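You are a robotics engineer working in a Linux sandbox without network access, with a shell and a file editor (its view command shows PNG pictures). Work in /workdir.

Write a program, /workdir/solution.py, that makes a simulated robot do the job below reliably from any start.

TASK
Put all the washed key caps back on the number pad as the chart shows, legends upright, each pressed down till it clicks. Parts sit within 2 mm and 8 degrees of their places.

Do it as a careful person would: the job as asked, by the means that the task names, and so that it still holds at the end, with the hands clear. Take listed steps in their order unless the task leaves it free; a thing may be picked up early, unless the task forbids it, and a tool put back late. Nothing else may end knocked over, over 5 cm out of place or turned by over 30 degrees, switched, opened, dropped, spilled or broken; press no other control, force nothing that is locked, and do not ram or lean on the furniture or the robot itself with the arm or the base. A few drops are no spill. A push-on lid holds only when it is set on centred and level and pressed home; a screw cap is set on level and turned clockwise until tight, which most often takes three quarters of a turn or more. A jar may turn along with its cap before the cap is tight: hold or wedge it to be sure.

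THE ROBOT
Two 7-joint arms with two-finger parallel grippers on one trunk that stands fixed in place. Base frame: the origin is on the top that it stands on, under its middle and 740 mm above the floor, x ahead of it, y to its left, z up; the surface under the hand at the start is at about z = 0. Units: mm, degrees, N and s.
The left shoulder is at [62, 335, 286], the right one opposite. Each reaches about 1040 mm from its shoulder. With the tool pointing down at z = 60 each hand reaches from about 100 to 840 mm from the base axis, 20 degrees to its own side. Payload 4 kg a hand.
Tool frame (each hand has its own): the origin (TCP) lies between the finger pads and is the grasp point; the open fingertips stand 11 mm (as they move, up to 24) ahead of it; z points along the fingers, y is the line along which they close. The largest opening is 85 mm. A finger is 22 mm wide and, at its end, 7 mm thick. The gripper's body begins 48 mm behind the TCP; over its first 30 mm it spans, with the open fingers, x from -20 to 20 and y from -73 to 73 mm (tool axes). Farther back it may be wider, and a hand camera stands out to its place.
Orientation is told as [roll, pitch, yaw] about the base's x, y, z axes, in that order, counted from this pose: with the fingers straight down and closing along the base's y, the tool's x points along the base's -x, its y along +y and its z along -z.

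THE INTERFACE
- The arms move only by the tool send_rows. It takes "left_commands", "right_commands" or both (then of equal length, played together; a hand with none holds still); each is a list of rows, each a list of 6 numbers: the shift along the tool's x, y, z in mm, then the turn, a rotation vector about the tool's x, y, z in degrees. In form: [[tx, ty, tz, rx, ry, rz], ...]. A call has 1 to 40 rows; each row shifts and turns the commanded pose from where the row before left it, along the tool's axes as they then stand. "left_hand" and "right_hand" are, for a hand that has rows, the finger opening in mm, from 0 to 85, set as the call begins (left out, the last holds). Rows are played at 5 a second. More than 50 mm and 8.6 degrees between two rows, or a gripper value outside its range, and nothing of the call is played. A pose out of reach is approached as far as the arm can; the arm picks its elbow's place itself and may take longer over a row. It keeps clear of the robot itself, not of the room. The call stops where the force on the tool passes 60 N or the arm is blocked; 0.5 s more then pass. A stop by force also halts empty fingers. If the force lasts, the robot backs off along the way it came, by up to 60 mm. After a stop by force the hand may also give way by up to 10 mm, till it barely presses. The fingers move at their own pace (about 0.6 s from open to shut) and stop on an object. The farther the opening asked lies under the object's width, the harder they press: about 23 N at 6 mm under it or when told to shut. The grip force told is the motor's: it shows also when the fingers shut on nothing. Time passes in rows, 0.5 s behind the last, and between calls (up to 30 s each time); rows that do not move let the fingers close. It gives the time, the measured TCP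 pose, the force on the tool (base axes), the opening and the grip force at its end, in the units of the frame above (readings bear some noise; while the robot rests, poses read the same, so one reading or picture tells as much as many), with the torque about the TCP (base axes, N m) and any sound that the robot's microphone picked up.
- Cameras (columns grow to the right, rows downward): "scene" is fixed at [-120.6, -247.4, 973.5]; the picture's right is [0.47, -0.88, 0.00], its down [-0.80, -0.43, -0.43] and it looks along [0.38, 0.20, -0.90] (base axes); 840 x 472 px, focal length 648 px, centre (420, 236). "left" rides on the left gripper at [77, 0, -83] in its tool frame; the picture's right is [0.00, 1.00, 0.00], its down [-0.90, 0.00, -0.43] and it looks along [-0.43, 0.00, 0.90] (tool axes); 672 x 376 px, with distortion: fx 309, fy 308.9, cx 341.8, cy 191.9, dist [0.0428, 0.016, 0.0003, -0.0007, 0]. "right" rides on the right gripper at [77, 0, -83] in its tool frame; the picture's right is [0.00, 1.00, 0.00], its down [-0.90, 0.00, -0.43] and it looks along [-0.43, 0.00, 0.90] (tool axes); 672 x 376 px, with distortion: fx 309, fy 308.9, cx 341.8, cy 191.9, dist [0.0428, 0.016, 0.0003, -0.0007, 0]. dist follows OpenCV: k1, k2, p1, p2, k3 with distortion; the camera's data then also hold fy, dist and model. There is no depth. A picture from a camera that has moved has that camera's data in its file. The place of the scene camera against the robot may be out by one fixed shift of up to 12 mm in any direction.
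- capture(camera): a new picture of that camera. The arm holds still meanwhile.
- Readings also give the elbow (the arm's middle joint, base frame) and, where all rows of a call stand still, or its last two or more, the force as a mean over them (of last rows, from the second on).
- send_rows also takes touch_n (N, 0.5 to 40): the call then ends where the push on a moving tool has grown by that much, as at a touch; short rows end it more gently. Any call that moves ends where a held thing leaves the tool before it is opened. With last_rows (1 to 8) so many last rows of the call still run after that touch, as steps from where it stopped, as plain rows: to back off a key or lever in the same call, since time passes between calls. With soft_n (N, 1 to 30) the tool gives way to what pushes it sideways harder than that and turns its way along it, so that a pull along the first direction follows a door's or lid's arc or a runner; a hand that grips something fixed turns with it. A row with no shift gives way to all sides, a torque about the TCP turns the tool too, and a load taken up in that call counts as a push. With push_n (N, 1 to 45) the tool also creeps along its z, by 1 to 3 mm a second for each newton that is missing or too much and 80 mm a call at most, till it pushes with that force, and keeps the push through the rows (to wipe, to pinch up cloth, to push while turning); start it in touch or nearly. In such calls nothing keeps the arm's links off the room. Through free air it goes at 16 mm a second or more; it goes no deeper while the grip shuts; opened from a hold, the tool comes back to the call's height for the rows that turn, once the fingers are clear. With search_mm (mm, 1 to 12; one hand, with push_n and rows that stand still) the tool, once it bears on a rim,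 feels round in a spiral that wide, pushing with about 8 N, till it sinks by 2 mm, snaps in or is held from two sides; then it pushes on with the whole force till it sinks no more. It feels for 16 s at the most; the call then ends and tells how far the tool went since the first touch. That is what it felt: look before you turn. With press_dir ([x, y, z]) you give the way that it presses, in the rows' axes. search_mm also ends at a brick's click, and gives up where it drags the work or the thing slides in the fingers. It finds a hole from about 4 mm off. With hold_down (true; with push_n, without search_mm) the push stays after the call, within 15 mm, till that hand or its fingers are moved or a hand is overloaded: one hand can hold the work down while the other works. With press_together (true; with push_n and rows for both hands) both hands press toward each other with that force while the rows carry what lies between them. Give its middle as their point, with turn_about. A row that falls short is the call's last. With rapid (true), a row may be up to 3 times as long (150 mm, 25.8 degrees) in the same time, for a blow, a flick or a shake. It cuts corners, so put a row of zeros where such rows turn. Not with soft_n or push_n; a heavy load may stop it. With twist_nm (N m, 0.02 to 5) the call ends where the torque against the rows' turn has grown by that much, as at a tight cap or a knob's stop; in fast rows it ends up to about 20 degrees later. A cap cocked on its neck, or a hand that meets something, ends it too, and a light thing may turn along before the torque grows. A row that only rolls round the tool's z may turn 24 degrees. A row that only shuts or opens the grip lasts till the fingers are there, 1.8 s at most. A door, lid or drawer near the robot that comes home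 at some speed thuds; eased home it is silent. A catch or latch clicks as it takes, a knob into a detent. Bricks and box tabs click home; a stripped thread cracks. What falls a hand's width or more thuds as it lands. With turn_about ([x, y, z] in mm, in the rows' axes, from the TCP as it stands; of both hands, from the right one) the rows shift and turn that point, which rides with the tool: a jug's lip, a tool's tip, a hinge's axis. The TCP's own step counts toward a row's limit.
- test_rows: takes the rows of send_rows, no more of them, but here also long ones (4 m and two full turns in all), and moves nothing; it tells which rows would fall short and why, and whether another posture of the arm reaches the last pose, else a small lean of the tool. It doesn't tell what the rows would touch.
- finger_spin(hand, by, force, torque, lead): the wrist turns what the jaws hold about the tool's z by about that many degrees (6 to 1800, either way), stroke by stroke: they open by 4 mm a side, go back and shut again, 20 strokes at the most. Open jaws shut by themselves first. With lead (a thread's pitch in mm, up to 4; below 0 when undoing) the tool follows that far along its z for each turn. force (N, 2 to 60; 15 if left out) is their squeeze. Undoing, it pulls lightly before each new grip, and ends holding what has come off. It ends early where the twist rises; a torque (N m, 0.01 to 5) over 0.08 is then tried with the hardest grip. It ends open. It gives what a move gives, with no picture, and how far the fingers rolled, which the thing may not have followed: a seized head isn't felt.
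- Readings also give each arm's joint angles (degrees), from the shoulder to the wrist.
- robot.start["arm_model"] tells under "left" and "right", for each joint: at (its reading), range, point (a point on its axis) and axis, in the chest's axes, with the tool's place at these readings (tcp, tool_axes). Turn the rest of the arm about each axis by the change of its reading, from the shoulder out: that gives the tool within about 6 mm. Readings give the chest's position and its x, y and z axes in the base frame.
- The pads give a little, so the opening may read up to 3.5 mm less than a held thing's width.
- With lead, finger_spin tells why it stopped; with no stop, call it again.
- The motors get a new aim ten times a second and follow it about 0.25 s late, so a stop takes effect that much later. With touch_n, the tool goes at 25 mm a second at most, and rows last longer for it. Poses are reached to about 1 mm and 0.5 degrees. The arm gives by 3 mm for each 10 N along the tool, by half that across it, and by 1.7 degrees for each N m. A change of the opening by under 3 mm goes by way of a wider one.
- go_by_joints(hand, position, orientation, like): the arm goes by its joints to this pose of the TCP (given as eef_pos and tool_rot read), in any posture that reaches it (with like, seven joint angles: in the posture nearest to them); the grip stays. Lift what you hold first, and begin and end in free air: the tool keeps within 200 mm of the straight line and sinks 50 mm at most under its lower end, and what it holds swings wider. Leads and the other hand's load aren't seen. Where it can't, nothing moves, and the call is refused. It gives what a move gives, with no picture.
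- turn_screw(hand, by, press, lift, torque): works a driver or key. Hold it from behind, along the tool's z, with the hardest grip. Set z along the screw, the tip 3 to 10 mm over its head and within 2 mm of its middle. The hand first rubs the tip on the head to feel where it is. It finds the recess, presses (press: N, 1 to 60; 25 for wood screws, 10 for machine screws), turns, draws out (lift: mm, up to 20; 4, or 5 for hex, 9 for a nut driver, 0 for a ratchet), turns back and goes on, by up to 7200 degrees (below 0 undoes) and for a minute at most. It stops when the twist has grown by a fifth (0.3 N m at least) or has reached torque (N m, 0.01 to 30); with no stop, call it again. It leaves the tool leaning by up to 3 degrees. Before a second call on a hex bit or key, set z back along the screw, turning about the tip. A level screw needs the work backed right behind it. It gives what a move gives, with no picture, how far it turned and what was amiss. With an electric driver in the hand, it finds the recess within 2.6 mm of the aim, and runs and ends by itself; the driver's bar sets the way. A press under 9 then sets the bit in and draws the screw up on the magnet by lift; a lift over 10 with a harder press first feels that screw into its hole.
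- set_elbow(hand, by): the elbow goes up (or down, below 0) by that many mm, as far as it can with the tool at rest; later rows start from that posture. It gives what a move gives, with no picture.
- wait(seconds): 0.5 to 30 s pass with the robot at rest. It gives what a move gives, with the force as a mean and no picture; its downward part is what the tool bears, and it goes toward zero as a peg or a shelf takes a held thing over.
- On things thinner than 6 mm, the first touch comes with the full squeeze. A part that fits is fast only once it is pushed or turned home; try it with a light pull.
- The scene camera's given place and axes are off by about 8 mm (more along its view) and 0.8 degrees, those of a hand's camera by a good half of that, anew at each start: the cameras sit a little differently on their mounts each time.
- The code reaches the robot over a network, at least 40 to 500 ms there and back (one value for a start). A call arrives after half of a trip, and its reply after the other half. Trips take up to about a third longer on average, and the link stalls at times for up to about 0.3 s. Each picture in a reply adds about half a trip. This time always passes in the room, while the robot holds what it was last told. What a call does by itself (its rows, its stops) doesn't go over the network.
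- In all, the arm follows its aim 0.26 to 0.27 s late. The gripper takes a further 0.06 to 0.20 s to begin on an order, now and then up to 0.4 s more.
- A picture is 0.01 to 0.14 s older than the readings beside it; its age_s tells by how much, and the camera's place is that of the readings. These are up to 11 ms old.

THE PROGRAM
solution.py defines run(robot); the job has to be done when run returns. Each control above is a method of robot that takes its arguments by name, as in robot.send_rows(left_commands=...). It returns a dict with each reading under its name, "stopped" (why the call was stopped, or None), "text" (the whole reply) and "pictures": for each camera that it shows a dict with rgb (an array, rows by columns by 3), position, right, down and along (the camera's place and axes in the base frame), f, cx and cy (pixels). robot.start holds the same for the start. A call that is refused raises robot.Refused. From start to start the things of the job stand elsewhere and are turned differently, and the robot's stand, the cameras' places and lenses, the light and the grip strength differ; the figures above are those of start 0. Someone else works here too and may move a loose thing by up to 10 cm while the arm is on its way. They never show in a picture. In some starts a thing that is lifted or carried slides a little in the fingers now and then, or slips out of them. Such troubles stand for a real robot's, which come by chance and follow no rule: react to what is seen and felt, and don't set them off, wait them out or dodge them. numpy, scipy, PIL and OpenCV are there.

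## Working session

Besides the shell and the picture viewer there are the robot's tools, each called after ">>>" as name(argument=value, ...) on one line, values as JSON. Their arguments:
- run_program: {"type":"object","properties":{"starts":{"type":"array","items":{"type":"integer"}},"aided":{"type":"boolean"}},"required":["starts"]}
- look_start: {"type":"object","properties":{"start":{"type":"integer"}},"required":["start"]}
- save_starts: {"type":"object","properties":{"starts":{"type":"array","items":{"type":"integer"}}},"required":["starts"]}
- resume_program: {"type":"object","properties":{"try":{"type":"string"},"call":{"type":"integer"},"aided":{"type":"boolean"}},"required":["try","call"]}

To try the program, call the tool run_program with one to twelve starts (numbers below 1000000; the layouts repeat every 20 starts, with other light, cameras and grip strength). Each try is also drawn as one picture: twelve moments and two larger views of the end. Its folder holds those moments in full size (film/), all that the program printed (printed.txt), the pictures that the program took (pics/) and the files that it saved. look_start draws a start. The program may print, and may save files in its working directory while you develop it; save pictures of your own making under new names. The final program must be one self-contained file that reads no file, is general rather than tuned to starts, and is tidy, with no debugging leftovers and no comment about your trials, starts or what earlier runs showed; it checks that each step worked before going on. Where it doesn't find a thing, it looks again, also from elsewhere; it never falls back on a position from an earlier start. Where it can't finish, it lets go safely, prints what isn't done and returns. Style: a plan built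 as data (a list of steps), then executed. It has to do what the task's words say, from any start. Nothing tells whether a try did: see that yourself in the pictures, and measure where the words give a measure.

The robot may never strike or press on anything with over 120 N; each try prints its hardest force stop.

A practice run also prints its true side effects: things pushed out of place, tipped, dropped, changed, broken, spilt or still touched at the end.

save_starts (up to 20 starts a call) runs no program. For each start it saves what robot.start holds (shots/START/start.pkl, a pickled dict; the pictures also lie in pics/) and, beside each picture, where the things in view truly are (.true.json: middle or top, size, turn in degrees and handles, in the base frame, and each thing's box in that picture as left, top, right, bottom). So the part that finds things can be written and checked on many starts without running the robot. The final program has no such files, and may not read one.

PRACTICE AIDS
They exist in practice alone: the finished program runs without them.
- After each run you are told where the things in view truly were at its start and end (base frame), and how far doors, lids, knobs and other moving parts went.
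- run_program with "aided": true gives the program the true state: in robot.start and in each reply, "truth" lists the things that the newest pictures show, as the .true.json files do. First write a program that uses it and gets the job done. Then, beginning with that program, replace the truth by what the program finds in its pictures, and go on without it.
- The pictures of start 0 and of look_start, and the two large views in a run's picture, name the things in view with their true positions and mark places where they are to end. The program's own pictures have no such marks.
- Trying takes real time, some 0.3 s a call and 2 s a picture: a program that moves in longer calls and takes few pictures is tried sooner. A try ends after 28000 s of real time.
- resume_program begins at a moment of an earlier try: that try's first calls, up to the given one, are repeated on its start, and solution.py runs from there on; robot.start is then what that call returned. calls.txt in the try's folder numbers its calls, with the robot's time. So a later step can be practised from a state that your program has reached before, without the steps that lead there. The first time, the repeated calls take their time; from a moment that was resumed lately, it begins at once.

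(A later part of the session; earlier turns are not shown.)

```bash
cd /workdir && cat parts/80_job*
```

```text
# ---------------------------------------------------------------- the job

# yaw towards the arm's own side, lean, and how far ahead of the TCP the pad lies
CALIBRATION_VIEWS = [(20, 0, 100), (20, 22, 75), (110, 0, 65), (110, 25, 80),
                     (200, 0, 65), (200, -20, 75), (265, 20, 75), (265, 0, 65)]
# where the stem is tried, along the tool's x and y, when it lands on the rim
NUDGES = [(0, 0), (0, 0), (1.1, 0), (-1.1, 0), (0, 1.1), (0, -1.1)]
MOST_ROUNDS = 7
GOOD_SHARE = 0.58   # a pose that so many of a cap's edges bear out is a good one
CAP_RANGE = 520     # how far from the pad caps are looked for
SEARCH_CENTRE = (330, 0, RIM_HEIGHT)    # the search for the pad spreads out from the middle of both arms' reach


@dataclass(eq=False)
class Errand:
    """The work on one place where a cap may lie."""
    place: np.ndarray
    thorough: bool = False
    cap: Cap = None
    neighbours: list = field(default_factory=list)
    grip: Grip = None
    looks: int = 0


class Job:
    """The steps. Each raises Trouble if it didn't work, and may give further steps, to be taken next."""

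    def __init__(self, robot):
        self.robot = robot
        self.arms = [Arm(robot, "left"), Arm(robot, "right")]
        self.active = None
        self.room = Room(self.arms)
        self.pad = Pad(pose(position=SEARCH_CENTRE))
        self.mats, self.spots = [], np.zeros((0, 3))
        self.errands, self.vain, self.survey_eyes = [], [], []
        self.blocked = []       # tool poses in which the fingers didn't get their cap
        self.covered = set()    # the seats over which something was felt to lie
        self.progress = []      # how many caps were on at each survey

    # ---- getting about

    def park(self, arm):
        self.travel(arm, tool_down([320, arm.outward * 600, 330], arm.outward * 90))
        arm.note_spine()

    def use(self, arm):
        """Only one arm works at a time; the other waits at its parking place."""
        if self.active not in (None, arm):
            self.park(self.active)
        self.active = arm

    def get_clear(self, arm):
        """Lifts the elbow, and the hand into free air, if they are below."""
        arm.raise_elbow()
        heights = np.arange(0, 150, 10)
        free = self.room.ease(arm, shifted(arm.aim, np.outer(heights, arm.up)), arm.gap) > -3
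        if free.any() and not free[0]:
            arm.rise(heights[free.argmax()] + 3)

    def travel(self, arm, goal, opening=None):
        """Goes through free air. The fingers close before the way and open after it."""
        self.get_clear(arm)
        if opening is not None and opening < arm.opening:
            arm.grip(opening)
        for tool in self.room.route(arm, goal):
            arm.swing(tool)
        if opening is not None and opening > arm.opening:
            arm.grip(opening)

    def reach_cost(self, arm, place):
        """Grows for a change of arms, for a long reach, and for one across the front of the robot's stand."""
        far = np.linalg.norm(place[:2] - arm.kinematics.shoulder[:2])
        across = -arm.outward * place[1] - place[0]
        return 3 * (arm is not self.active) + max(far - 560, 0) / 50 + max(across + 40, 0) / 20

    def able_arms(self):
        """The arms that can be sent to look: a loaded one, or else those with known cameras."""
        return [arm for arm in self.arms if arm.load] or [arm for arm in self.arms if arm.calibrated] or self.arms

    def look_at(self, target, distance, others=(), facing=None):
        """A picture of the target, from another side than the other pictures and, if given, from that side."""
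        options = []
        for arm in self.able_arms():
            tools, cost = self.room.viewpoints(arm, target, distance)
            sights = (tools @ arm.mount)[:, :3, 3] - target
            for view in others:
                cost += np.maximum(45 - angle_between(sights, view.eye - target), 0) / 5
            if facing is not None:
                cost += np.maximum(angle_between(sights, facing) - 30, 0) / 5
            cost += arm.joint_ways(tools).max(1) / 120 + self.reach_cost(arm, target)
            options += [(value, arm, tool) for value, tool in zip(cost, tools)]
        for _, arm, tool in sorted(options, key=lambda option: option[0])[:8]:
            try:
                self.use(arm)
                self.travel(arm, tool, None if arm.load else 85)
                return arm.look()
            except Trouble as trouble:
                print(f"Trying another view: {trouble}.")
        raise Trouble("no camera gets a view")

    # ---- learning the table

    def draw_back(self):
        """Lifts both hands over the charts, as far as they reach, and takes them to their parking places."""
        for arm in self.arms:
            arm.follow(between(arm.aim, shifted(arm.aim, max(340 - arm.aim[2, 3], 0) * Z)))
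            arm.note_spine()
        for arm in sorted(self.arms, key=lambda arm: -arm.aim[1, 3] * arm.outward):
            self.park(arm)

    def pad_guesses(self):
        """Places where the pad may be, each looked for when it is asked for."""
        if any(arm.calibrated for arm in self.arms):
            yield self.pad.pose
        yield self.pad.spot(View(self.robot.capture(camera="scene")["pictures"]["scene"]), 280)[1]
        for aside in (0, 150, -150, 300, -300):
            yield self.pad.spot(self.look_at(self.pad.centre + aside * Y, 260), 280)[1]

    def find_pad(self):
        for guess in self.pad_guesses():
            pad = Pad(guess, self.pad.seated)
            try:
                close = self.look_at(pad.centre, 190)
            except Trouble:
                continue
            errors = [0] if self.active.calibrated else CAMERA_ERRORS
            score, pad.pose = max((pad.spot(close.advanced(by), 70) for by in errors), key=lambda found: found[0])
            if pad.track([close]) if self.active.calibrated else score > 0.3:
                self.pad = pad
                return
        raise Trouble("the pad is not to be found")

    def prepare(self, arm):
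        """Plans the steps that make an arm ready; after three failures the job goes on without that arm."""
        arm.tries += 1
        return [(self.find_pad,), (self.feel_level, arm), (self.calibrate, arm)] if arm.tries <= 3 else None

    def feel_level(self, arm):
        """Touches the rims with the shut fingers, to learn how high the arm reads them."""
        self.use(arm)
        self.room.chart_line = self.pad.centre[0] + 110
        self.room.add_floor(box(self.pad.pose, (-150, -100, -1), (150, 60, 1)), 55)
        tool = tool_down(self.pad.centre + tip_ahead(0) * Z, arm.outward * 20)
        self.travel(arm, shifted(tool, LOOK_HEIGHT * Z), 0)
        error = arm.lower(shifted(tool, -8 * Z), 14, 1, force=2.5) - 8
        arm.rise(LOOK_HEIGHT + 20, opening=85)
        if abs(error) > 7:
            raise Trouble("the fingers don't meet the pad where it was seen")
        arm.set_level(error)

    def calibrate(self, arm):
        """Finds the hand camera's true place from pictures of the pad taken all round it."""
        self.use(arm)
        views = []
        for yaw, lean, ahead in CALIBRATION_VIEWS:
            spin = turn(Z, arm.outward * (yaw - 12 * (arm.tries - 1))) @ TOOL_DOWN @ turn(Y, -lean)
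            tools = pose(spin, self.pad.centre - np.array([(10, 0, ahead + more) for more in (0, 20, 40)]) @ spin.T)
            for tool in tools[self.room.ease(arm, tools, 85) > 0][:1]:
                self.travel(arm, tool, 85)
                views.append(arm.look())
        if len(views) < 4:
            raise Trouble(f"the {arm.side} camera gets too few views of the pad")
        self.pad.pose, arm.correction, arm.glow = calibrate_camera(views, self.pad)
        arm.calibrated = True

    def overview(self):
        """Pictures of all the table from above; later ones take in more of it, from other places."""
        more = 40 * min(len(self.progress), 3)
        cells = grid(np.arange(50 - more / 2, 531 + more / 2, 40), np.arange(-420 - more, 421 + more, 40), (0,))
        cells = cells + self.pad.centre[1] * Y
        stops = self.room.overview(self.able_arms(), cells, self.survey_eyes, 14 + more // 20)
        views = []
        while stops:
            costs = [1000 * (arm is not self.active) + arm.joint_ways(tool[None])[0] @ [3, 2, 0, 2, 1, 1, 0.5]
                     for arm, tool in stops]
            arm, tool = stops.pop(int(np.argmin(costs)))
            try:
                self.use(arm)
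                self.travel(arm, tool, 85)
                views.append(arm.look().behind(thing.corners() for thing in self.room.stand))
            except Trouble as trouble:
                print(f"Leaving out a view: {trouble}.")
        if len(views) < 6:
            raise Trouble("the cameras get too few views of the table")
        self.survey_eyes += [view.eye for view in views]
        return views

    def survey(self):
        """Maps the table, and plans an errand to every place where a cap may lie; those left over get a second turn."""
        if not any(arm.calibrated for arm in self.arms):
            raise Trouble("neither hand's camera is ready")
        views = self.overview()
        self.mats, self.spots = find_mats(views)
        known = self.room.floor & bool(self.progress)
        self.room.set_floor(without_specks(known | find_floor(views, [self.pad.body(), *self.mats])))
        places = find_blobs(views, self.pad.body())
        places = places[np.linalg.norm(places - self.pad.centre, axis=1) < CAP_RANGE]
        free = standing_free(self.room.floor, places)
        tried = np.array([sum(np.linalg.norm(place - other) < 12 for other in self.vain) for place in places])
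        doubt = 2 * (free < 0.5) + (free < 0.85) + tried
        order = np.lexsort((np.where(doubt, 0, -self.active.outward * places[:, 1]), doubt))
        errands = [Errand(places[i], thorough=bool(self.progress)) for i in order
                   if doubt[i] <= len(self.progress) and free[i] > 0.15]
        errands += [Errand(place) for place in self.pad.ledge(KEYS) if self.progress]
        self.errands, self.covered = [], set()
        self.progress.append(len(self.pad.seated))
        return self.take_on(errands) * 2 + [(self.check_pad,), (self.go_on,)]

    def take_on(self, errands):
        self.errands += errands
        return [(self.examine, errand) for errand in errands]

    # ---- one cap

    def surfaces(self, place):
        """The heights on which a cap may rest near the place."""
        mat = min([mat.aside(place) for mat in self.mats], default=np.inf)
        pad = self.pad.body().aside(place)
        out = [0] * bool(min(mat, pad) > -12)
        out += [MAT_HEIGHT, MAT_HEIGHT - SKIRT - CAP_TOP] * bool(mat < 20)
        return out + [RIM_HEIGHT - 7, RIM_HEIGHT - 2.5, RIM_HEIGHT, RIM_HEIGHT + SEATED + CAP_TOP] * bool(pad < 10)

    def missing_shapes(self):
        """The shapes of the loose caps. Till its legend is read, a tall cap counts as a wide one that is turned."""
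        return [SHAPES[name] for name in sorted({KEYS[name].shape.replace("tall", "wide") for name in self.pad.free})]

    def best_loose(self, guesses):
        """The likeliest of the guesses that can be a loose cap."""
        loose = [cap for cap in guesses if not self.pad.clashes(cap)]
        return max(loose, key=lambda cap: cap.score, default=Cap(SHAPES["square"], np.eye(4)))

    def identify(self, errand):
        """Looks at the errand's place from up to four sides, till a cap is plain. Also gives the pictures."""
        place, surfaces, shapes = errand.place, self.surfaces(errand.place), self.missing_shapes()
        views, facing, leaning = [self.look_at(place, 150, facing=errand.cap and errand.cap.facing)], None, []
        for count in (2, 3, 4):
            views.append(self.look_at(place, 150, views, facing))
            cap = self.best_loose(cap_guesses(views, place, shapes, surfaces))
            leaning = [fit_cap(views, guess, FREE_SPREAD) for guess in leaning if guess.share > GOOD_SHARE]
            if count == 3 and not cap.name and cap.share < GOOD_SHARE and (errand.thorough or cap.score > 4):
                leaning = leaning_guesses(views, [*place[:2], np.mean(surfaces) + 11], shapes)
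            if leaning:
                cap = max(cap, self.best_loose(leaning), key=lambda guess: guess.score + 1.5 * (guess is cap))
            if (cap.name and cap.sure) or cap.score < (count - 3 if errand.thorough else count):
                break
            if cap.likely:
                place, facing = cap.centre, cap.facing
        return settled(cap, surfaces), views

    def blocked_at(self, cap):
        return [tool for tool in self.blocked if cap.box().distance(tool[:3, 3]) < 28]

    def neighbours(self, errand, views):
        """The caps that the pictures show close to the errand's own; all round it, if a grip has failed there."""
        own, found = errand.cap.box(), []
        places = [other.place for other in self.errands if other is not errand and 8 < own.distance(other.place) < 45]
        if self.blocked_at(errand.cap):
            places += list(errand.place + turn(Z, np.arange(0, 360, 60)) @ (23 * X))
        for place in places:
            guesses = cap_guesses(views, place, self.missing_shapes(), self.surfaces(place))
            cap = self.best_loose([guess for guess in guesses if own.distance(guess.centre) > 4])
            if cap.likely and all(other.box().distance(cap.centre) > 0 or other.score < cap.score for other in found):
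                found = [other for other in found if other.box().distance(cap.centre) > 0] + [cap]
        return found

    def examine(self, errand):
        """Finds the cap at the errand's place and its neighbours, and plans what to do with it."""
        errand.looks += 1
        if errand not in self.errands or errand.looks > 9 or not self.pad.free:
            return None
        cap, views = self.identify(errand)
        if not cap.sure or not (cap.name or standing_free(self.room.floor, cap.centre) > 0.5):
            self.vain.append(errand.place)
            self.errands.remove(errand)
            return None
        errand.cap, errand.place = cap, cap.centre
        if cap.name and self.pad.bears(cap):
            return [(self.reach_seat, errand), (self.press, errand)]
        if cap.name in self.covered and self.pad.body().aside(cap.centre) > 0:
            print(f"The cap {cap.name} waits till its seat is clear.")
            return None
        self.room.add_floor(cap.box(), 18)
        errand.neighbours = self.neighbours(errand, views)
        errand.grip = self.choose_grip(errand)
        later = self.take_on([Errand(other.centre, thorough=True) for other in errand.neighbours if other.sure
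                              and all(other.box().distance(known.place) > 8 for known in self.errands)])
        if errand.grip is None:
            print(f"There is no room yet to grip the cap {cap.name or 'at hand'}.")
            return later
        if errand.grip.straight:
            return [(self.pick, errand), (self.insert, errand), (self.press, errand), *later]
        return [(self.pick, errand), (self.lay, errand), (self.examine, errand), *later]

    def clutter(self, errand):
        """Boxes for all low things but the errand's own cap."""
        places = [other.place for other in self.errands if errand.cap.box().distance(other.place) >= 45]
        return [*self.pad.boxes(), *self.mats, *(cap.box() for cap in errand.neighbours),
                *(box(pose(position=place), (-14, -14, -13), (14, 14, 6)) for place in places)]

    def choose_grip(self, errand):
        """The best grip, if any; one that suits the seat if it can be, and clear of furniture however high.

        After every second failure on this cap, the next kind of grip comes first.
        """
        cap, boxes, blocked = errand.cap, self.clutter(errand), self.blocked_at(errand.cap)

        def cost(grip):
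            tool = cap.pose @ grip.hold
            again = sum(turn_between(tool, other) < 25 for other in blocked)
            spin = grip.arm.joint_ways(tool[None]).max()
            return grip.cost + self.reach_cost(grip.arm, cap.centre) + spin / 200 + 6 * again

        kinds = deque([(straight_holds, True)] * bool(cap.name))
        kinds += [(holds, upright) for upright in (True, False) for holds in (slanting_holds, stem_holds, rough_holds)]
        kinds.append((pinching_holds, True))
        kinds.rotate(-(len(blocked) // 2))
        for furniture, kind in itertools.product((FURNITURE, 55, 25), kinds):
            grips = sorted(find_grips(self.room, self.pad, cap, *kind, boxes, furniture), key=cost)
            if grips and grips[0].straight:
                return grips[0]
            if grips:
                return first_to_lay(self.room, cap, grips, self.free_spots(errand), boxes)
        return None

    def approach(self, errand, opening=None):
        """Takes the hand to where its way down to the errand's cap begins; gives the pose at the end of that way."""
        grip, tool = errand.grip, errand.cap.pose @ errand.grip.hold
        self.use(grip.arm)
        self.travel(grip.arm, shifted(tool, grip.hover * grip.up), opening)
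        grip.arm.up = grip.up
        return tool

    def pick(self, errand):
        grip, arm = errand.grip, errand.grip.arm
        tool = self.approach(errand, grip.opening)
        if grip.hover > LOOK_HEIGHT and arm.sink(grip.hover - LOOK_HEIGHT, 3, 5):
            self.blocked.append(tool)
            raise Trouble("the hand met something on its way down")
        errand.cap = cap = find_again(arm.look(), errand.cap, tool[:3, 2])
        tool = cap.pose @ grip.hold
        if arm.lower(tool, 10, 2) > 1.5:
            self.blocked.append(tool)
            raise Trouble("the fingers met something on their way down")
        arm.grip(0)
        if not (grip.width if grip.straight else min(grip.width, 2 * SKIRT_HALF)) - 4.5 < arm.gap < grip.width + 1.5:
            arm.grip(grip.opening)
            self.blocked.append(tool)
            raise Trouble("the fingers didn't close on the cap")
        held = cap.moved(inverse(arm.tool))
        arm.load = held.moved(pose(position=-held.centre[1] * Y))
        self.errands = [other for other in self.errands if other is errand or cap.box().distance(other.place) > 8]
        self.blocked = [other for other in self.blocked if cap.box().distance(other[:3, 3]) >= 28]
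        arm.rise(grip.hover)
        self.check_hold(arm)

    def check_hold(self, arm):
        if not arm.holding:
            raise Trouble("the cap slipped out of the fingers")

    def see_load(self, arm):
        """Measures how the cap sits in the fingers; gives the picture."""
        view = arm.look()
        self.check_hold(arm)
        between_pads = view.uncovered().behind(apply(arm.tool, finger_pads(arm.gap)))
        arm.load = find_in_hand(between_pads, arm.tool, arm.load.moved(arm.tool)).moved(inverse(arm.tool))
        return view.behind([arm.load.moved(arm.tool).corners(1.2)])

    def lay(self, errand):
        """Lays the held cap on a mat, as upright as the hold allows."""
        arm, opening = errand.grip.arm, errand.grip.opening
        spots, boxes = self.free_spots(errand), self.clutter(errand)
        for tool, hover in itertools.islice(find_layings(self.room, arm, spots, opening, boxes), 10):
            try:
                self.travel(arm, shifted(tool, hover * Z))
                break
            except Trouble:
                self.check_hold(arm)
        else:
            raise Trouble("there is no place to lay the cap")
        self.check_hold(arm)
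        arm.lower(shifted(tool, -4 * Z), 14, 1.2, force=2.5)
        self.check_hold(arm)
        errand.cap = arm.load.moved(arm.tool)
        errand.place, errand.thorough = errand.cap.centre, True
        self.let_go(arm, opening)
        arm.rise(hover)

    def free_spots(self, errand):
        """The places on the mats that are good to lay the errand's cap on, the best first."""
        taken = [errand.cap.centre] + [other.place for other in self.errands if other is not errand]
        inside = np.array([-min(mat.aside(spot) for mat in self.mats) for spot in self.spots])
        apart = np.linalg.norm(self.spots[:, None, :2] - np.array(taken)[:, :2], axis=-1).min(1)
        return self.spots[np.argsort(-np.minimum(inside, 40) - np.minimum(apart, 60))[:8]]

    def let_go(self, arm, opening):
        arm.grip(opening)
        arm.load = None

    def hover_over_seat(self, arm):
        """Holds the cap over its seat; gives a picture from there."""
        self.travel(arm, over_seat(self.pad, arm.load, SEAT_HOVER))
        return self.see_load(arm)

    def insert(self, errand):
        """Sets the held cap's stem into its seat, as deep as the caps beside it let the fingers go, and lets go."""
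        arm = errand.grip.arm
        view = self.hover_over_seat(arm)
        for nudge in NUDGES:
            if not self.pad.track([view]):
                self.find_pad()
                self.hover_over_seat(arm)
            tool = over_seat(self.pad, arm.load) @ pose(position=[*nudge, 0])
            spare = apply(tool, finger_points(arm.gap))[:, 2].min() - (self.pad.centre[2] + SEATED + CAP_TOP)
            if lean_of(tool) > 15 or (spare < LEAST_DEPTH and self.pad.seated):
                raise Trouble("the cap sits badly in the fingers")
            depth = np.clip(spare + 0.3, 3, 5)
            reached = depth - arm.lower(shifted(tool, -depth * Z), depth + 4, 1)
            self.check_hold(arm)
            if reached > LEAST_DEPTH:
                self.let_go(arm, arm.gap + 4.5)
                errand.place = self.pad.cap(errand.cap.name).centre
                arm.rise(14)
                return
            arm.move(shifted(tool, SEAT_HOVER * Z))
            if reached < -4:
                self.covered.add(errand.cap.name)
                raise Trouble("something lies over the seat")
            if -3 < reached < -0.8:     # the stem met the rim early, so the cap has slid down the fingers
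                arm.load = arm.load.moved(pose(position=-reached * Z))
            view = self.see_load(arm)
        raise Trouble("the stem doesn't go into its seat")

    def reach_seat(self, errand):
        """Takes the empty hand over a cap that lies in its own seat already."""
        arm = self.active
        place = self.pad.cap(errand.cap.name).centre + (CAP_TOP + tip_ahead(0) + 40) * Z
        tools = tool_down(place, np.arange(0, 360, 90) + yaw_of(self.pad.pose))
        self.travel(arm, tools[self.room.ease(arm, tools, 0).argmax()], 0)

    def press(self, errand):
        """Presses the cap with the shut fingers till it clicks, or is felt to be home."""
        arm, name = self.active, errand.cap.name
        level = turned_towards(arm.aim, arm.aim[:3, 2], -Z, arm.aim[:3, 3])
        tool = pose(level[:3, :3], self.pad.cap(name).centre + (CAP_TOP + tip_ahead(0)) * Z)
        arm.move(shifted(tool, 11 * Z), opening=0)
        home = False
        if arm.sink(15, 3, 1.5) and arm.tool[2, 3] - tool[2, 3] < 5:
            for force in (14, 22):
                home = home or arm.clicked or (arm.sink(4 + force / 2, force, 1) and arm.clicked)
            home = home or -2 < arm.tool[2, 3] - tool[2, 3] < 0.6
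        arm.move(shifted(tool, 45 * Z))
        if not home:
            raise Trouble(f"the cap {name} doesn't click")
        self.pad.seated.append(name)
        self.errands.remove(errand)
        print(f"{name} is on.")

    # ---- checking and recovering

    def check_pad(self, second=False):
        """Looks the pad over, and plans errands to the seats that don't look as they should, and a second check.

        A cap that still looks wrong then, when stray ones have been cleared away, no longer counts as seated.
        """
        views, wrong = [], []
        for _ in range(2):
            views.append(self.look_at(self.pad.centre + 8 * Z, 165, views))
            if not self.pad.track(views[-1:]):
                self.find_pad()
                views[-1] = self.active.look()
            unlike = {name for name, right in self.pad.check(views[-1:]).items() if not right}
            wrong.append(unlike | self.pad.littered(views[-1]))
        amiss = sorted(wrong[0] & wrong[1] or wrong[0] | wrong[1])
        self.covered &= set(amiss)
        if not amiss:
            return None
        print("These seats don't look right: " + ", ".join(amiss))
        self.pad.seated = [name for name in self.pad.seated if not (second and name in wrong[0] & wrong[1])]
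        places = [self.pad.cap(name, 8).centre for name in amiss] + self.pad.ledge(amiss)
        errands = [Errand(place, thorough=True) for place in places]
        return self.take_on(errands) + [(self.check_pad, True)] * (not second)

    def go_on(self):
        """Ends a round: plans another while caps are missing and there is hope."""
        stuck = self.progress[-3:].count(len(self.pad.seated)) == 3
        return [(self.survey,)] if self.pad.free and not stuck and len(self.progress) < MOST_ROUNDS else None

    def recover(self, action, errand):
        """The steps that follow when one of an errand's steps has failed."""
        arm = self.active
        again = [(self.examine, errand)] if errand.looks < 5 else []
        if arm.load and arm.holding:
            fallbacks = {self.lay: (self.put_back, errand), self.put_back: (self.set_down,)}
            return [fallbacks.get(action, (self.lay, errand)), *[(self.check_pad,)] * (action == self.insert), *again]
        if arm.load:
            arm.load = None
            return [(self.check_pad,), *again]
        return again

    def put_back(self, errand):
        """Puts the held cap back where it was taken from."""
        grip, arm = errand.grip, errand.grip.arm
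        arm.lower(self.approach(errand), 14, 1.2, force=2.5)
        self.let_go(arm, grip.opening)
        arm.rise(grip.hover)

    def set_down(self):
        """Lets go of whatever is still held, on what lies below."""
        for arm in self.arms:
            if arm.holding:
                arm.sink(arm.tip_height, 2.5, 3)
                self.let_go(arm, arm.gap + 9)

    def withdraw(self):
        """Takes the working hand away from the pad."""
        self.use(None)


def execute(job, plan):
    """Takes the steps in turn. A failed one is tried again, or the work on its errand or arm is planned anew."""
    plan, failures = deque(plan), 0
    while plan:
        action, *subjects = step = plan.popleft()
        try:
            further = action(*subjects) or []
        except (Trouble, job.robot.Refused, ValueError, cv2.error) as trouble:
            print(f"Trouble in the step {action.__name__}: {trouble}.")
            subject = subjects[0] if subjects else None
            if isinstance(subject, (Errand, Arm)):
                while plan and subject in plan[0]:
                    plan.popleft()
                further = job.recover(action, subject) if isinstance(subject, Errand) else [(job.prepare, subject)]
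            else:
                failures += 1
                if failures > 5:
                    return
                further = [step]
        plan.extendleft(reversed(further))


def run(robot):
    job = Job(robot)
    plan = [(job.draw_back,), *((job.prepare, arm) for arm in job.arms), (job.survey,)]
    execute(job, plan)
    execute(job, [(job.set_down,), (job.withdraw,)])
    print("Not on the pad: " + ", ".join(job.pad.free) if job.pad.free else "All caps are on the pad.")
```

```bash
cd /workdir && sed -n 1195,1240p runs/029_start130/log.txt | cut -c1-220
```

```text
[1511] STEP insert #854 (array([ 272., -198.,   22.]), '1')
[1513]   #855 go_b l   t=2409.1 2.1s [281.7 -31.2  77.1] [ 0.   0.1 89.2] F [0.3 0.2 0.5] gap 16.2   dj 1 
[1515]   seen 1 square [282.  -31.2  48.1] tilt 0.5 m 0.95 sh 0.83 st 0.00 sc 19.0
[1515]  inhand [-0.1 -0.3 -0.1 -0.1 -0.5 -0. ] held [-0.  -0.3 28.6] 0.3s
[1515]  track True [ 0.1 -0.1 -0.1  0.   0.  -0.1] 17/17 [] 0.3s
[1517]   #857 send l 13 ch_n=3 t=2413.8 1.9s [281.4 -31.3  50.6] [ 0.   0.1 89.2] F [ 0.2 -0.1  0.2] gap 16.2   
[1517]  lower 0.35 miss [ 0.26 -0.  ]
[1518]   #858 send l 3 hand=20.7 t=2415.6 1.1s [281.4 -31.3  50.6] [ 0.   0.1 89.2] F [-0.3 -0.3  0.2] gap 21.2   
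[1519]   #859 send l 1  t=2416.7 0.6s [281.2 -31.4  64.9] [-0.1  0.1 89.2] F [-0.3 -0.2  0.1] gap 21.2   
[1519] STEP press #859 (array([281., -31.,  17.]), '1')
[1519]   #860 send l 1 hand=0 t=2418.4 0.5s [281.3 -31.5  61.5] [ 0.   0.1 89.2] F [ 0.1  0.1 -0.2] gap 0.0   
[1521]   #861 send l 11 ch_n=3 t=2421.2 1.5s [281.8 -31.3  51.1] [ 0.   0.1 89.2] F [0.  0.3 0.4] gap 0.0 TOUCH  
[1523]   keys send_rows ['stopped', 'text', 'clock', "left joints allow a turn about the tool's z of", 'chest position', 'chest axes', 'heard', 'stopped in row 9 (left hand)', 'truth', 'pictures']
[1523]   #862 send l 12 ch_n=14 t=2424.0 2.4s [281.6 -31.2  50. ] [ 0.   0.1 89.2] F [0.5 0.5 0.8] gap 0.0 TOUCH  heard: snap
[1524]   #863 send l 2  t=2425.3 0.9s [281.3 -31.2  94.7] [-0.1  0.2 89.2] F [0.3 0.5 0.2] gap 0.0   
[1524] PRINT 1 is on.
[1524] STEP examine #863 (array([424., -38.,  13.]), None)
[1526]   #864 go_b l   t=2429.8 1.7s [383.9 -29.2  75.2] [  0.1   0.1 165. ] F [-0.6  0.2 -0.2] gap 0.0   dj 1 
[1527]   #865 send l 3 hand=85 t=2431.9 0.8s [383.9 -29.2  75.3] [  0.1   0.1 164.9] F [ 0.3  0.6 -0.5] gap 85.3   
[1530]   #867 go_b l   t=2437.6 2.4s [360.   -0.  110.2] [-0.2  0.2 89.9] F [ 0.1 -0.1 -0.2] gap 85.3   dj 1 
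[1532]   #868 go_b l   t=2441.9 1.6s [421.7 -36.1  66.4] [  0.1 -15.1   0.1] F [0.2 0.1 0.3] gap 85.3   dj 3 
[1533]  identify 2 / square [426.2 -29.9   8.2] tilt 52.7 m 0.97 sh 0.65 st 0.22 sc 20.4 0.9s
[1544]  grip left SLANT lean 10 hold [15.8  3.8 13.4] open 29.62969274761889 hover 50 cost 15.9 neighbours [] 9.2s
[1544] STEP pick #869 (array([426., -30.,   8.]), '/')
[1547]   #870 send l 3 hand=29.6 t=2454.6 3.2s [421.8 -36.   66.4] [  0.1 -15.1   0.2] F [ 0.7 -0.3 -0.2] gap 29.9   
[1548]   #871 go_b l   t=2456.2 0.8s [423.6 -31.9  79.6] [ -0.1 -10.   15. ] F [0.8 0.2 0.5] gap 29.9   dj 2 
[1549]   seen None square [424.8 -30.1   8.2] tilt 52.7 m 0.96 sh 0.57 st 0.14 sc 14.8
[1549]  again [-1.3 -0.1 -0.2  0.1 -0.1 -0.2]
[1551]   #873 send l 16 ch_n=3 t=2461.1 1.5s [421.4 -32.2  29.2] [ -0.1 -10.   14.9] F [-0.5  0.1  0. ] gap 29.9   
[1551]  lower 0.1 miss [-0.44  0.37]
[1551]   keys send_rows ['stopped', 'text', 'clock', "left joints allow a turn about the tool's z of", 'chest position', 'chest axes', 'stops so far', 'stopped in row 1 (left hand)', 'truth', 'pictures']
[1551]   #874 send l 3 hand=0 t=2462.7 0.6s [422.3 -34.4  35.4] [ -0.4 -10.1  15. ] F [ 0.  -1.6  5.9] gap 10.8 stopped in row 1 (left hand): the force on the tool passed its limit at 60 N (the readings are from after th
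[1552]   keys send_rows ['stopped', 'text', 'clock', "left joints allow a turn about the tool's z of", 'chest position', 'chest axes', 'stops so far', 'truth', 'pictures']
[1552]   #875 send l 3 hand=29.6 t=2464.5 0.6s [421.4 -32.9  33.6] [ -0.4 -10.1  15. ] F [ 0.  -0.8  0.7] gap 30.2   stops so far: 1, the hardest at 60 N
[1552] PRINT Trouble in the step pick: the fingers didn't close on the cap.
[1552] STEP examine #875 (array([426., -30.,   8.]), '/')
[1553]   keys send_rows ['stopped', 'text', 'clock', "left joints allow a turn about the tool's z of", 'chest position', 'chest axes', 'stops so far', 'truth', 'pictures']
[1553]   #876 send l 2  t=2465.9 0.5s [420.6 -32.4  76.3] [ -0.4 -10.1  15. ] F [0.  0.3 0.4] gap 30.2   stops so far: 1, the hardest at 60 N
[1555]   keys go_by_joints ['stopped', 'text', 'clock', 'chest position', 'chest axes', 'stops so far', 'truth', 'pictures']
[1555]   #877 go_b l   t=2473.8 2.2s [383.6 -29.2  76.1] [  0.1  -0.1 165.1] F [0.6 0.6 0.7] gap 30.2   dj 1 stops so far: 1, the hardest at 60 N
[1555]   #878 go_b l   t=2475.0 0.4s [385.7 -20.4  70.7] [  0.1  -0.1 165.1] F [-0.4  0.4 -0.4] gap 30.2   dj 1 stops so far: 1, the hardest at 60 N
[1556]   #879 send l 3 hand=85 t=2476.9 0.9s [385.8 -20.6  70.9] [  0.1  -0.1 165.1] F [-0.9 -0.4  0.2] gap 84.7   stops so far: 1, the hardest at 60 N
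[1560]   #881 go_b l   t=2485.3 3.2s [386.5 -20.9 120.8] [  0.2 -14.9  15. ] F [-0.1  0.9  0.4] gap 84.7   dj 4 stops so far: 1, the hardest at 60 N
[1561]   #882 go_b l   t=2486.7 0.5s [400.  -34.6  89.1] [  0.4 -14.9  15. ] F [0.2 0.2 0.2] gap 84.7   dj 1 stops so far: 1, the hardest at 60 N
[1562]  identify 2 / square [426.7 -23.6   8.2] tilt 52.7 m 0.97 sh 0.66 st 0.19 sc 21.7 0.7s
[1584]  grip left SLANT lean 10 hold [15.7  3.7 13.6] open 28.19953342948255 hover 50 cost 16.0 neighbours [] 11.2s
```

```bash
cd /workdir && cat parts/00_head.py parts/05_keys.py parts/55_pad.py parts/60_arm.py
```

```text
"""Put the washed key caps back on the number pad.

Units are mm, degrees and N. Poses are 4 x 4 matrices, in the base frame unless
their name says otherwise. A cap's frame has its origin in the middle of its
bounding box, x to the right of the legend, y up the legend and z out of its top.
"""
import base64
import copy
import heapq
import itertools
import zlib
from collections import deque
from dataclasses import dataclass, field, replace
from functools import cache, cached_property

import cv2
import numpy as np
from scipy.optimize import least_squares
from scipy.spatial.transform import Rotation


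# ---------------------------------------------------------------- the chart

@dataclass(frozen=True)
class Key:
    column: float
    row: float          # counted from the back, where the green lamp is
    colour: str = "cream"
    shape: str = "square"


PITCH = 19.05
KEYS = {
    "Num Lock": Key(0, 0, "grey"), "/": Key(1, 0, "grey"),
    "*": Key(2, 0, "grey"), "Back": Key(3, 0, "grey"),
    "7": Key(0, 1), "8": Key(1, 1), "9": Key(2, 1), "-": Key(3, 1, "grey"),
    "4": Key(0, 2), "5": Key(1, 2), "6": Key(2, 2), "+": Key(3, 2, "grey"),
    "1": Key(0, 3), "2": Key(1, 3), "3": Key(2, 3), "Enter": Key(3, 3.5, "blue", "tall"),
    "0": Key(0.5, 4, shape="wide"), "Del": Key(2, 4),
}



# ---------------------------------------------------------------- the pad

RIM = 5.9           # half the width of a seat's white rim
RIM_HEIGHT = 15.4   # the pad's frame lies on the rims, in the middle of the seats
SEATED = 1.7        # how high over the rims the middle of a cap lies once it has clicked
SEATS = {name: np.array([(key.column - 1.5) * PITCH, (2 - key.row) * PITCH, 0]) for name, key in KEYS.items()}
SHADES = {"cream": 1.0, "grey": 0.6, "blue": 0.2}


def rim_marks(view, placed, names, reach):
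    """Measures those outer edges of the seats' rims that stand against the dark plate.

    Also tells which marks should have shown. There are twelve for each seat.
    """
    seat, side, step = grid(range(len(names)), range(4), (-3.5, 0, 3.5)).T
    outward = np.array([X, Y, -X, -Y])[side.astype(int)]
    along = np.cross(Z, outward)
    local = np.array([SEATS[name] for name in names])[seat.astype(int)] + RIM * outward + step[:, None] * along
    points, outward, along = apply(placed, local), outward @ placed[:3, :3].T, along @ placed[:3, :3].T
    pixels, normals, steps, fall = edge_profiles(view, view.gray, points, outward, along, reach)
    offset, strength = peak_offsets(steps, fall)
    wanted = (np.sum((view.eye - points) * outward, 1) < 0) & view.clear(pixels)
    found = wanted & (strength > max(12, 0.3 * np.percentile(strength, 75)))
    return Marks(view, local, pixels + (offset - view.glow)[:, None] * normals, normals, 1.0 * found), wanted


@dataclass
class Pad:
    """The number pad, and the names of the caps that are on it."""
    pose: np.ndarray
    seated: list = field(default_factory=list)

    @property
    def centre(self):
        return self.pose[:3, 3]

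    @property
    def free(self):
        return [name for name in KEYS if name not in self.seated]

    def cap(self, name, height=SEATED):
        """The cap on or over its seat."""
        return Cap(SHAPES[KEYS[name].shape], self.pose @ pose(position=SEATS[name] + height * Z), name)

    def ledge(self, names):
        """The places on the lamp's bar, where a dropped cap may come to rest, behind any of these seats."""
        return [self.cap(name, 8).centre + 17 * self.pose[:3, 1] for name in names if KEYS[name].row == 0]

    def bears(self, cap):
        """Whether the cap sits the right way round in its own seat, clicked or not."""
        own = self.cap(cap.name, SEATED + 1)
        return np.linalg.norm(cap.centre - own.centre) < 3 and turn_between(cap.pose, own.pose) < 15

    def clashes(self, cap):
        """Whether the cap would reach into the pad or into a seated cap."""
        core = apply(cap.pose, cap.shape.body.corners * (0.6, 0.6, 1))
        return cap.name in self.seated or any(part.distance(core).min() < -2.5 for part in self.boxes())

    def body(self, top=2.5):
        return box(self.pose, (-42.5, -52.5, -RIM_HEIGHT), (42.5, 61.5, top))

    def boxes(self):
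        rims, lamp_bar = box(self.pose, (-35, -44, -5), (35, 44, 0)), box(self.pose, (-42.5, 49, -5), (42.5, 61.5, 2.5))
        return [self.body(-2.5), rims, lamp_bar] + [self.cap(name).box() for name in self.seated]

    def patterns(self):
        """How it looks from above, a pixel a mm, at the height of the rims and of the caps' tops."""
        local = np.stack(np.meshgrid(*[np.arange(-70, 70.1)] * 2), -1)
        plate = np.maximum(np.abs(local[..., 0]) - 40, np.abs(local[..., 1] - 4) - 56)
        rims, tops, keys = np.zeros((3, *plate.shape), np.float32)
        for name in self.free:
            rims += np.exp(-((np.abs(local - SEATS[name][:2]).max(-1) - 4.9) / 1.6) ** 2)
        for name in self.seated:
            cap, off = self.cap(name), local - SEATS[name][:2]
            ink = pixel_values(legends()[name], (off - cap.shape.face[0, 0, :2]) * [LEGEND_SCALE, -LEGEND_SCALE])
            tops += np.all(np.abs(off) < cap.shape.top_half, -1) * (SHADES[KEYS[name].colour] + 0.6 * ink)
            keys += np.all(np.abs(off) < cap.shape.half + 0.5, -1)
        bare = (plate < 0) & (keys == 0)
        rims[(plate > 8) & (plate < 13)] = 0.1
        rims[bare] -= rims.sum() / bare.sum()
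        tops[keys > 0] -= tops.sum() / max(keys.sum(), 1)
        share = len(self.seated) / len(KEYS)
        return [(RIM_HEIGHT, rims, 1 - share), (RIM_HEIGHT + SEATED + CAP_TOP, tops, share)]

    def sightings(self, view, radius):
        """For yaws all round: how well the picture shows the pad within the radius of where it was, and its pose."""
        cells = np.stack(np.meshgrid(*[np.arange(-radius - 70, radius + 70.1)] * 2), -1) + self.centre[:2]
        layers = []
        for height, pattern, weight in self.patterns():
            if weight:
                points = at_height(cells, height)
                plan = np.log(np.maximum(view.sample(points), 0) + 10)
                plan[~view.clear(view.project(points))] = np.median(plan)
                layers.append((plan, pattern, weight))
        found = []
        for yaw in range(0, 360, 3):
            spin, scores = cv2.getRotationMatrix2D((70, 70), -yaw, 1), 0
            for plan, pattern, weight in layers:
                turned = cv2.warpAffine(pattern, spin, (141, 141))
                scores += weight * cv2.matchTemplate(plan, turned, cv2.TM_CCOEFF_NORMED)
            _, score, _, (i, j) = cv2.minMaxLoc(scores)
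            found.append((score, pose(turn(Z, yaw), [*cells[j + 70, i + 70], RIM_HEIGHT])))
        return found

    def spot(self, view, radius):
        """The best of the sightings."""
        return max(self.sightings(view, radius), key=lambda sighting: sighting[0])

    def rim_marks(self, view, reach):
        view = view.behind(self.cap(name).corners(1.12) for name in self.seated)
        return rim_marks(view, self.pose, self.free, reach)

    def marks(self, view, reach):
        """Measures the free seats' rims, and the top edges and the legends of the seated caps."""
        found = [self.rim_marks(view, reach)[0]] if self.free else []
        for cap in map(self.cap, self.seated):
            edges = edge_marks(view, cap.shape, cap.pose, min(reach / 2, 1.5))
            edges.weights *= (edges.local[:, 2] > CAP_TOP - 0.5) * (0.1 if reach > 2 else 0.02)
            legend = legend_marks(view, cap.name, cap.pose)
            legend.weights *= 0.3
            found += [replace(marks, local=marks.local + SEATS[cap.name] + SEATED * Z) for marks in (edges, legend)]
        return found

    def check(self, views):
        """For each seat that shows: whether it looks as it should, empty or with its cap on and upright."""
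        out, good, wanted = {}, 0, 0
        for view in views if self.free else []:
            marks, shown = self.rim_marks(view, 1.5)
            good += ((np.abs(marks.misses(self.pose)) < 0.8) & (marks.weights > 0)).reshape(-1, 12).sum(1)
            wanted += shown.reshape(-1, 12).sum(1)
            out = {name: good[i] > 0.6 * wanted[i] for i, name in enumerate(self.free) if wanted[i] >= 3}
        for name in self.seated:
            match, shown = legend_matches(views, self.cap(name), [(name, 0)])
            if shown > 0.15:
                out[name] = match[0] > 0.6
        return out

    def littered(self, view):
        """The free seats round which something bright hides the dark plate."""
        view = view.behind(self.cap(name).corners(1.12) for name in self.seated)
        light = view.rgb.max(2)
        keys = apply(self.pose, grid(range(-38, 39), range(-47, 48), (0,)))
        white = np.percentile(view.sample(keys[None], light), 95)
        lanes = grid(np.linspace(-PITCH / 2, PITCH / 2, 9), np.linspace(-PITCH / 2, PITCH / 2, 9), (-2.5,))
        lanes = lanes[np.abs(lanes).max(1) > 9]
        pixels = view.project(apply(self.pose, np.array(list(SEATS.values()))[:, None] + lanes))
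        bright = np.sum(view.clear(pixels) & (pixel_values(light, pixels) > 0.52 * white), 1)
        return {name for name, count in zip(SEATS, bright) if count > 3 and name in self.free}

    def track(self, views):
        """Fits the pose to the pictures, for the pad stands loose. Tells whether they bear it out."""
        def measure(placed, reach):
            return [marks for view in views for marks in Pad(placed, self.seated).marks(view, reach)]

        for attempt in range(len(views) + 1):
            start = self.spot(views[attempt - 1], 30)[1] if attempt else self.pose
            start = shifted(start, (RIM_HEIGHT - start[2, 3]) * Z)
            start = turned_towards(start, start[:3, 2], Z, start[:3, 3])
            placed = align(measure, start, near_pose(start, (10, 10, 0.25, 0.02, 0.02, 10)), (4, 3, 2, 1.5, 1.5))
            right = list(Pad(placed, self.seated).check(views).values())
            if sum(right) >= max(5, 0.74 * len(right)):
                self.pose = placed
                return True
        return False


def calibrate_camera(views, pad):
    """From views all round the empty pad: its pose, the error in the camera's given place, and its glow."""
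    seats = np.array(list(SEATS.values()))
    ahead = max(CAMERA_ERRORS, key=lambda by: sum(pad.spot(view.advanced(by), 35)[0] for view in views[::3]))
    views = [view.advanced(ahead) for view in views]
    by_yaw = zip(*(pad.sightings(view, 35) for view in views))
    spotted = max(by_yaw, key=lambda sightings: sum(score for score, _ in sightings))
    guess = max(spotted, key=lambda found: found[0])[1]
    seen = np.array([view.project(apply(placed, seats)) for view, (_, placed) in zip(views, spotted)])

    def place(values):
        for view in views:
            view.pose = view.given @ twist(values[3:9])
        return guess @ pose(turn(Z, values[2]), [*values[:2], 0])

    def seat_errors(values):
        placed = apply(place([*values, 0, 0, 0]), seats)
        return np.ravel([view.project(placed) for view in views] - seen)

    def rim_errors(values, found):
        placed = place(values)
        return [(marks.misses(placed) + values[9])[marks.weights > 0] for marks in found]

    values = np.append(least_squares(seat_errors, [0, 0, 0, 0, 0, ahead], loss="soft_l1", f_scale=1.5).x, [0, 0, 0, 0])
    spread = np.array([30, 30, 30, 6, 6, 8, 1, 1, 1, 1])
    for reach in (5, 4, 3, 2, 1.5, 1.5):
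        placed = place(values)
        found = [rim_marks(view, placed, list(KEYS), reach)[0] for view in views]
        values = least_squares(lambda v: np.concatenate(rim_errors(v, found) + [0.3 * v / spread]),
                               values, loss="soft_l1", f_scale=0.3).x
    for view in views:
        view.glow = values[9]
    agreeing = sum(np.sum(np.abs(errors) < 0.8) > 60 for errors in rim_errors(values, found))
    if agreeing < 4 or sum(Pad(place(values)).check(views).values()) < len(KEYS) - 2:
        raise Trouble("the pictures of the pad don't agree")
    return place(values), twist(values[3:9]), values[9]


# ---------------------------------------------------------------- the arms

class Kinematics:
    """An arm's joint angles for a tool pose, with the elbow as high as it goes."""

    def __init__(self, model, chest):
        points, axes = np.array(model["point"]), np.array(model["axis"])
        tool = pose(np.array(model["tool_axes"]).T, model["tcp"])
        for i, reading in enumerate(model["at"]):
            back = turn(unit(axes[i]), -reading)
            back = pose(back, points[i] - back @ points[i])
            points[i + 1:], axes[i + 1:] = apply(back, points[i + 1:]), axes[i + 1:] @ back[:3, :3].T
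            tool = back @ tool
        self.signs = np.sign(axes.sum(1))
        self.shoulder = np.array([*points[0, :2], points[1, 2]]) + chest
        self.outward = np.sign(self.shoulder[1])
        self.upper, self.fore, self.hand = np.diff([*points[[1, 3, 5], 2], tool[2, 3]])
        self.tool_at_zero = tool[:3, :3]

    def solve(self, tools):
        """Joint angles, and the margin in degrees to an awkward posture."""
        wrist = tools[:, :3, 3] - self.hand * tools[:, :3, 2]
        line = wrist - self.shoulder
        span = np.linalg.norm(line, axis=1)
        a, b = self.upper, self.fore
        cos_bend = (span ** 2 - a * a - b * b) / (2 * a * b)
        bend = np.degrees(np.arccos(np.clip(cos_bend, -1, 1)))
        lead = np.degrees(np.arccos(np.clip((span ** 2 + a * a - b * b) / (2 * a * span), -1, 1)))
        heading = np.degrees(np.arctan2(line[:, 1], line[:, 0]))
        lean = angle_between(line, Z) - lead
        forearm = turn(Z, heading) @ turn(Y, lean + bend)
        rest = forearm.transpose(0, 2, 1) @ tools[:, :3, :3] @ self.tool_at_zero.T
        roll = np.degrees(np.arctan2(rest[:, 1, 2], rest[:, 0, 2]))
        nod = angle_between(rest[:, :, 2], Z)
        spin = np.degrees(np.arctan2(rest[:, 2, 1], -rest[:, 2, 0]))
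        joints = np.column_stack([heading, lean, 0 * lean, bend, roll, nod, spin]) * self.signs
        margin = np.min([143.5 - bend, bend - 15, lean, nod - 6, 112 - nod, 125 - np.abs(roll),
                         168 - np.abs(spin), 130 - np.abs(heading - 20 * self.outward)], 0)
        return joints, margin

    def place(self, joints):
        """Tool poses, elbows and wrists for rows of joint angles."""
        turns = [turn(axis, angles) for axis, angles in zip((Z, Y, Z, Y, Z, Y, Z), (joints * self.signs).T)]
        frames = list(itertools.accumulate(turns, np.matmul))
        elbow = self.shoulder + self.upper * frames[1][:, :, 2]
        wrist = elbow + self.fore * frames[3][:, :, 2]
        return pose(frames[6] @ self.tool_at_zero, wrist + self.hand * frames[6][:, :, 2]), elbow, wrist


def tip_ahead(gap):
    """How far the fingertips stand ahead of the TCP."""
    return np.interp(gap, (0, 16, 30, 50, 85), (24.0, 24.2, 23.6, 21.1, 11.0))


def finger_points(gap):
    """Points on the last 30 mm of both fingers, in the tool's frame."""
    ends = grid(np.linspace(-11, 11, 7), (0, 3.5, 7), (0,))
    sides = grid((-11, -4, 4, 11), (0, 7), (-5, -10, -16, -23, -30))
    backs = grid((-8, 0, 8), (13,), (-8, -16, -26))
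    one = np.vstack([ends, sides, backs]) + [0, gap / 2, tip_ahead(gap)]
    return np.vstack([one, one * [1, -1, 1]])


def finger_pads(gap):
    """The corners of both finger pads, and of the strips that they dent, in the tool's frame."""
    one = grid((-11, 11), (gap / 2 - 0.6, gap / 2 + 8), (0, tip_ahead(gap)))
    return np.array([one, one * [1, -1, 1]])


def finger_hulls(gap):
    """The corners of two hulls that hold the fingers, in the tool's frame."""
    half = gap / 2
    one = np.vstack([grid((-12, 12), (half - 0.5, half + 9), (tip_ahead(gap) + 1,)),
                     grid((-20, 20), (max(half - 12, 0), half + 38), (-32,))])
    return np.array([one, one * [1, -1, 1]])


def hand_balls(gap):
    """Balls (x, y, z, radius) that hold the knuckles, the camera and the wrist, in the tool's frame."""
    half = gap / 2
    knuckles = [(0, half + 10, -22, 17), (0, half + 20, -32, 17), (0, min(half + 32, 58), -50, 19),
                (0, min(half + 42, 58), -70, 19), (0, 20, -75, 24)]
    body = [(0, 0, -125, 46), (-42, 0, -105, 24), (82, 0, -103, 24), (55, 0, -120, 14),
            (55, 22, -165, 32), (55, -22, -165, 32), (0, 0, -180, 48), (0, 0, -240, 50), (0, 0, -310, 58)]
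    return np.vstack([knuckles, np.multiply(knuckles, [1, -1, 1, 1]), body]).astype(float)


def between(a, b, step=40.0):
    """Tool poses on the straight way from a (left out) to b, one for each row of a move."""
    way = untwist(inverse(a) @ b)
    count = int(max(np.linalg.norm(way[:3]) / step, np.linalg.norm(way[3:]) / 7.5)) + 1
    return a @ twist(np.linspace(0, way, count + 1)[1:])


class Arm:
    """One arm with its gripper and camera."""

    def __init__(self, robot, side):
        self.robot, self.side, self.reading = robot, side, robot.start
        self.kinematics = Kinematics(robot.start["arm_model"][side], robot.start["chest position"])
        self.outward = self.kinematics.outward
        self.level = 0.0                # how much too high the tool's place reads
        self.correction, self.glow = np.eye(4), 0.0
        self.calibrated, self.tries = False, 0
        self.aim, self.opening = self.tool, round(self.gap)
        self.load = None                # the held cap, in the tool's frame
        self.up = Z                     # the direction in which the hand rises and, reversed, sinks
        self.trail = deque(maxlen=16)   # the poses from which it last swung
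        self.mounts = [untwist(inverse(self.tool) @ View(robot.start["pictures"][side]).given)]
        self.note_spine()

    def read(self, name):
        return np.array(self.reading[f"{self.side}_{name}"], float)

    @property
    def tool(self):
        spin = Rotation.from_euler("xyz", self.read("tool_rot"), degrees=True).as_matrix()
        return pose(spin @ TOOL_DOWN, self.read("eef_pos") - self.level * Z)

    @property
    def mount(self):
        """The camera's pose in the tool's frame."""
        return twist(np.median(self.mounts, 0)) @ self.correction

    @property
    def gap(self):
        return float(self.read("finger_gap"))

    @property
    def joints(self):
        return self.read("joint angles")

    @property
    def holding(self):
        return self.opening == 0 and self.gap > 2.5

    @property
    def clicked(self):
        return any(sound in str(self.reading.get("heard")) for sound in ("click", "snap"))

    @property
    def tip_height(self):
        return self.tool[2, 3] - tip_ahead(self.gap)

    def joint_ways(self, tools):
        """How far each joint has to turn for each of the poses."""
        return np.abs(self.kinematics.solve(tools)[0] - self.joints)

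    def note_spine(self):
        """Notes points along the links and the hand, where the arm waits while the other works."""
        wrist = self.aim[:3, 3] - self.kinematics.hand * self.aim[:3, 2]
        joints = [self.kinematics.shoulder, self.read("elbow"), wrist, self.aim[:3, 3]]
        self.spine = np.vstack([np.linspace(a, b, 6) for a, b in itertools.pairwise(joints)])

    def set_level(self, error):
        self.level += error
        self.aim = shifted(self.aim, -error * Z)

    def look(self):
        """A picture from the hand's camera, with the fingers and what they hold covered."""
        picture = self.robot.capture(camera=self.side)["pictures"][self.side]
        position = np.subtract(picture["position"], self.level * Z)
        view = View({**picture, "position": position}, self.correction, self.glow)
        self.mounts.append(untwist(inverse(self.tool) @ view.given))
        held = [self.load.moved(self.tool).corners(1.2)] if self.load else []
        return view.behind([*apply(self.tool, finger_hulls(self.gap)), *held])

    def follow(self, tools, opening=None, **options):
        """Sends the tool through the poses; tells whether it got to the last one."""
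        if opening is not None:
            self.opening = options[f"{self.side}_hand"] = float(opening)
        for first in range(0, len(tools), 40):
            part = np.array(tools[first:first + 40])
            rows = untwist(inverse(np.concatenate([[self.aim], part[:-1]])) @ part)
            self.reading = self.robot.send_rows(**{f"{self.side}_commands": rows.tolist()}, **options)
            if self.reading["stopped"] or "out of reach" in self.reading["text"]:
                self.aim = self.tool
                return False
            self.aim = part[-1]
        return True

    def move(self, *tools, **options):
        """Goes straight to each of the poses in turn."""
        way = [between(a, b) for a, b in itertools.pairwise([self.aim, *tools])]
        if not self.follow(np.concatenate(way), **options):
            raise Trouble(f"the {self.side} arm stopped on its way ({self.reading['stopped']})")

    def over(self, tool):
        """How far the hand is above the pose."""
        return (self.tool[:3, 3] - tool[:3, 3]) @ self.up

    def rise(self, by, **options):
        self.move(shifted(self.aim, by * self.up), **options)

    def grip(self, opening):
        self.follow([self.aim] * 3, opening)

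    def feel(self, way, force):
        """Follows the poses till the push has grown by the force; tells whether it touched something."""
        touched = not self.follow(way, touch_n=force)
        if touched:
            self.aim = shifted(way[-1], self.over(way[-1]) * self.up)
        return touched

    def sink(self, by, force, step):
        """Feels its way down by so much, in rows of that step."""
        return self.feel(between(self.aim, shifted(self.aim, -by * self.up), step), force)

    def lower(self, tool, last, step, force=3):
        """Feels its way straight down to the pose, slowly for the last mm; gives how far over it the tool stopped."""
        top, near = (shifted(tool, height * self.up) for height in ((self.aim - tool)[:3, 3] @ self.up, last))
        touched = self.feel([*between(self.aim, top), *between(top, near, 5), *between(near, tool, step)], force)
        if not touched and self.over(tool) > 0.6:
            self.sink(self.over(tool) - 0.2, force, step)
        return self.over(tool)

    def raise_elbow(self):
        """Takes the posture that the plans assume, if the arm has left it."""
        if abs(self.joints[2]) > 25:
            self.reading = self.robot.set_elbow(hand=self.side, by=400)

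    def swing(self, tool, halvings=3):
        """Goes by the joints to the pose, in the posture that the plans assume. A refused way is taken in parts."""
        self.trail.append(self.aim)
        self.up = Z
        joints = self.kinematics.solve(tool[None])[0][0]
        angles = Rotation.from_matrix(tool[:3, :3] @ TOOL_DOWN).as_euler("xyz", degrees=True)
        try:
            self.reading = self.robot.go_by_joints(hand=self.side, position=(tool[:3, 3] + self.level * Z).tolist(),
                                                   orientation=angles.tolist(), like=joints.tolist())
        except self.robot.Refused:
            if halvings:
                self.swing(self.kinematics.place((self.joints + joints)[None] / 2)[0][0], halvings - 1)
                self.swing(tool, halvings - 1)
            else:
                self.move(tool)
            return
        self.aim = self.tool if self.reading["stopped"] else tool
        if self.reading["stopped"]:
            raise Trouble(f"the {self.side} arm stopped on its way ({self.reading['stopped']})")
```

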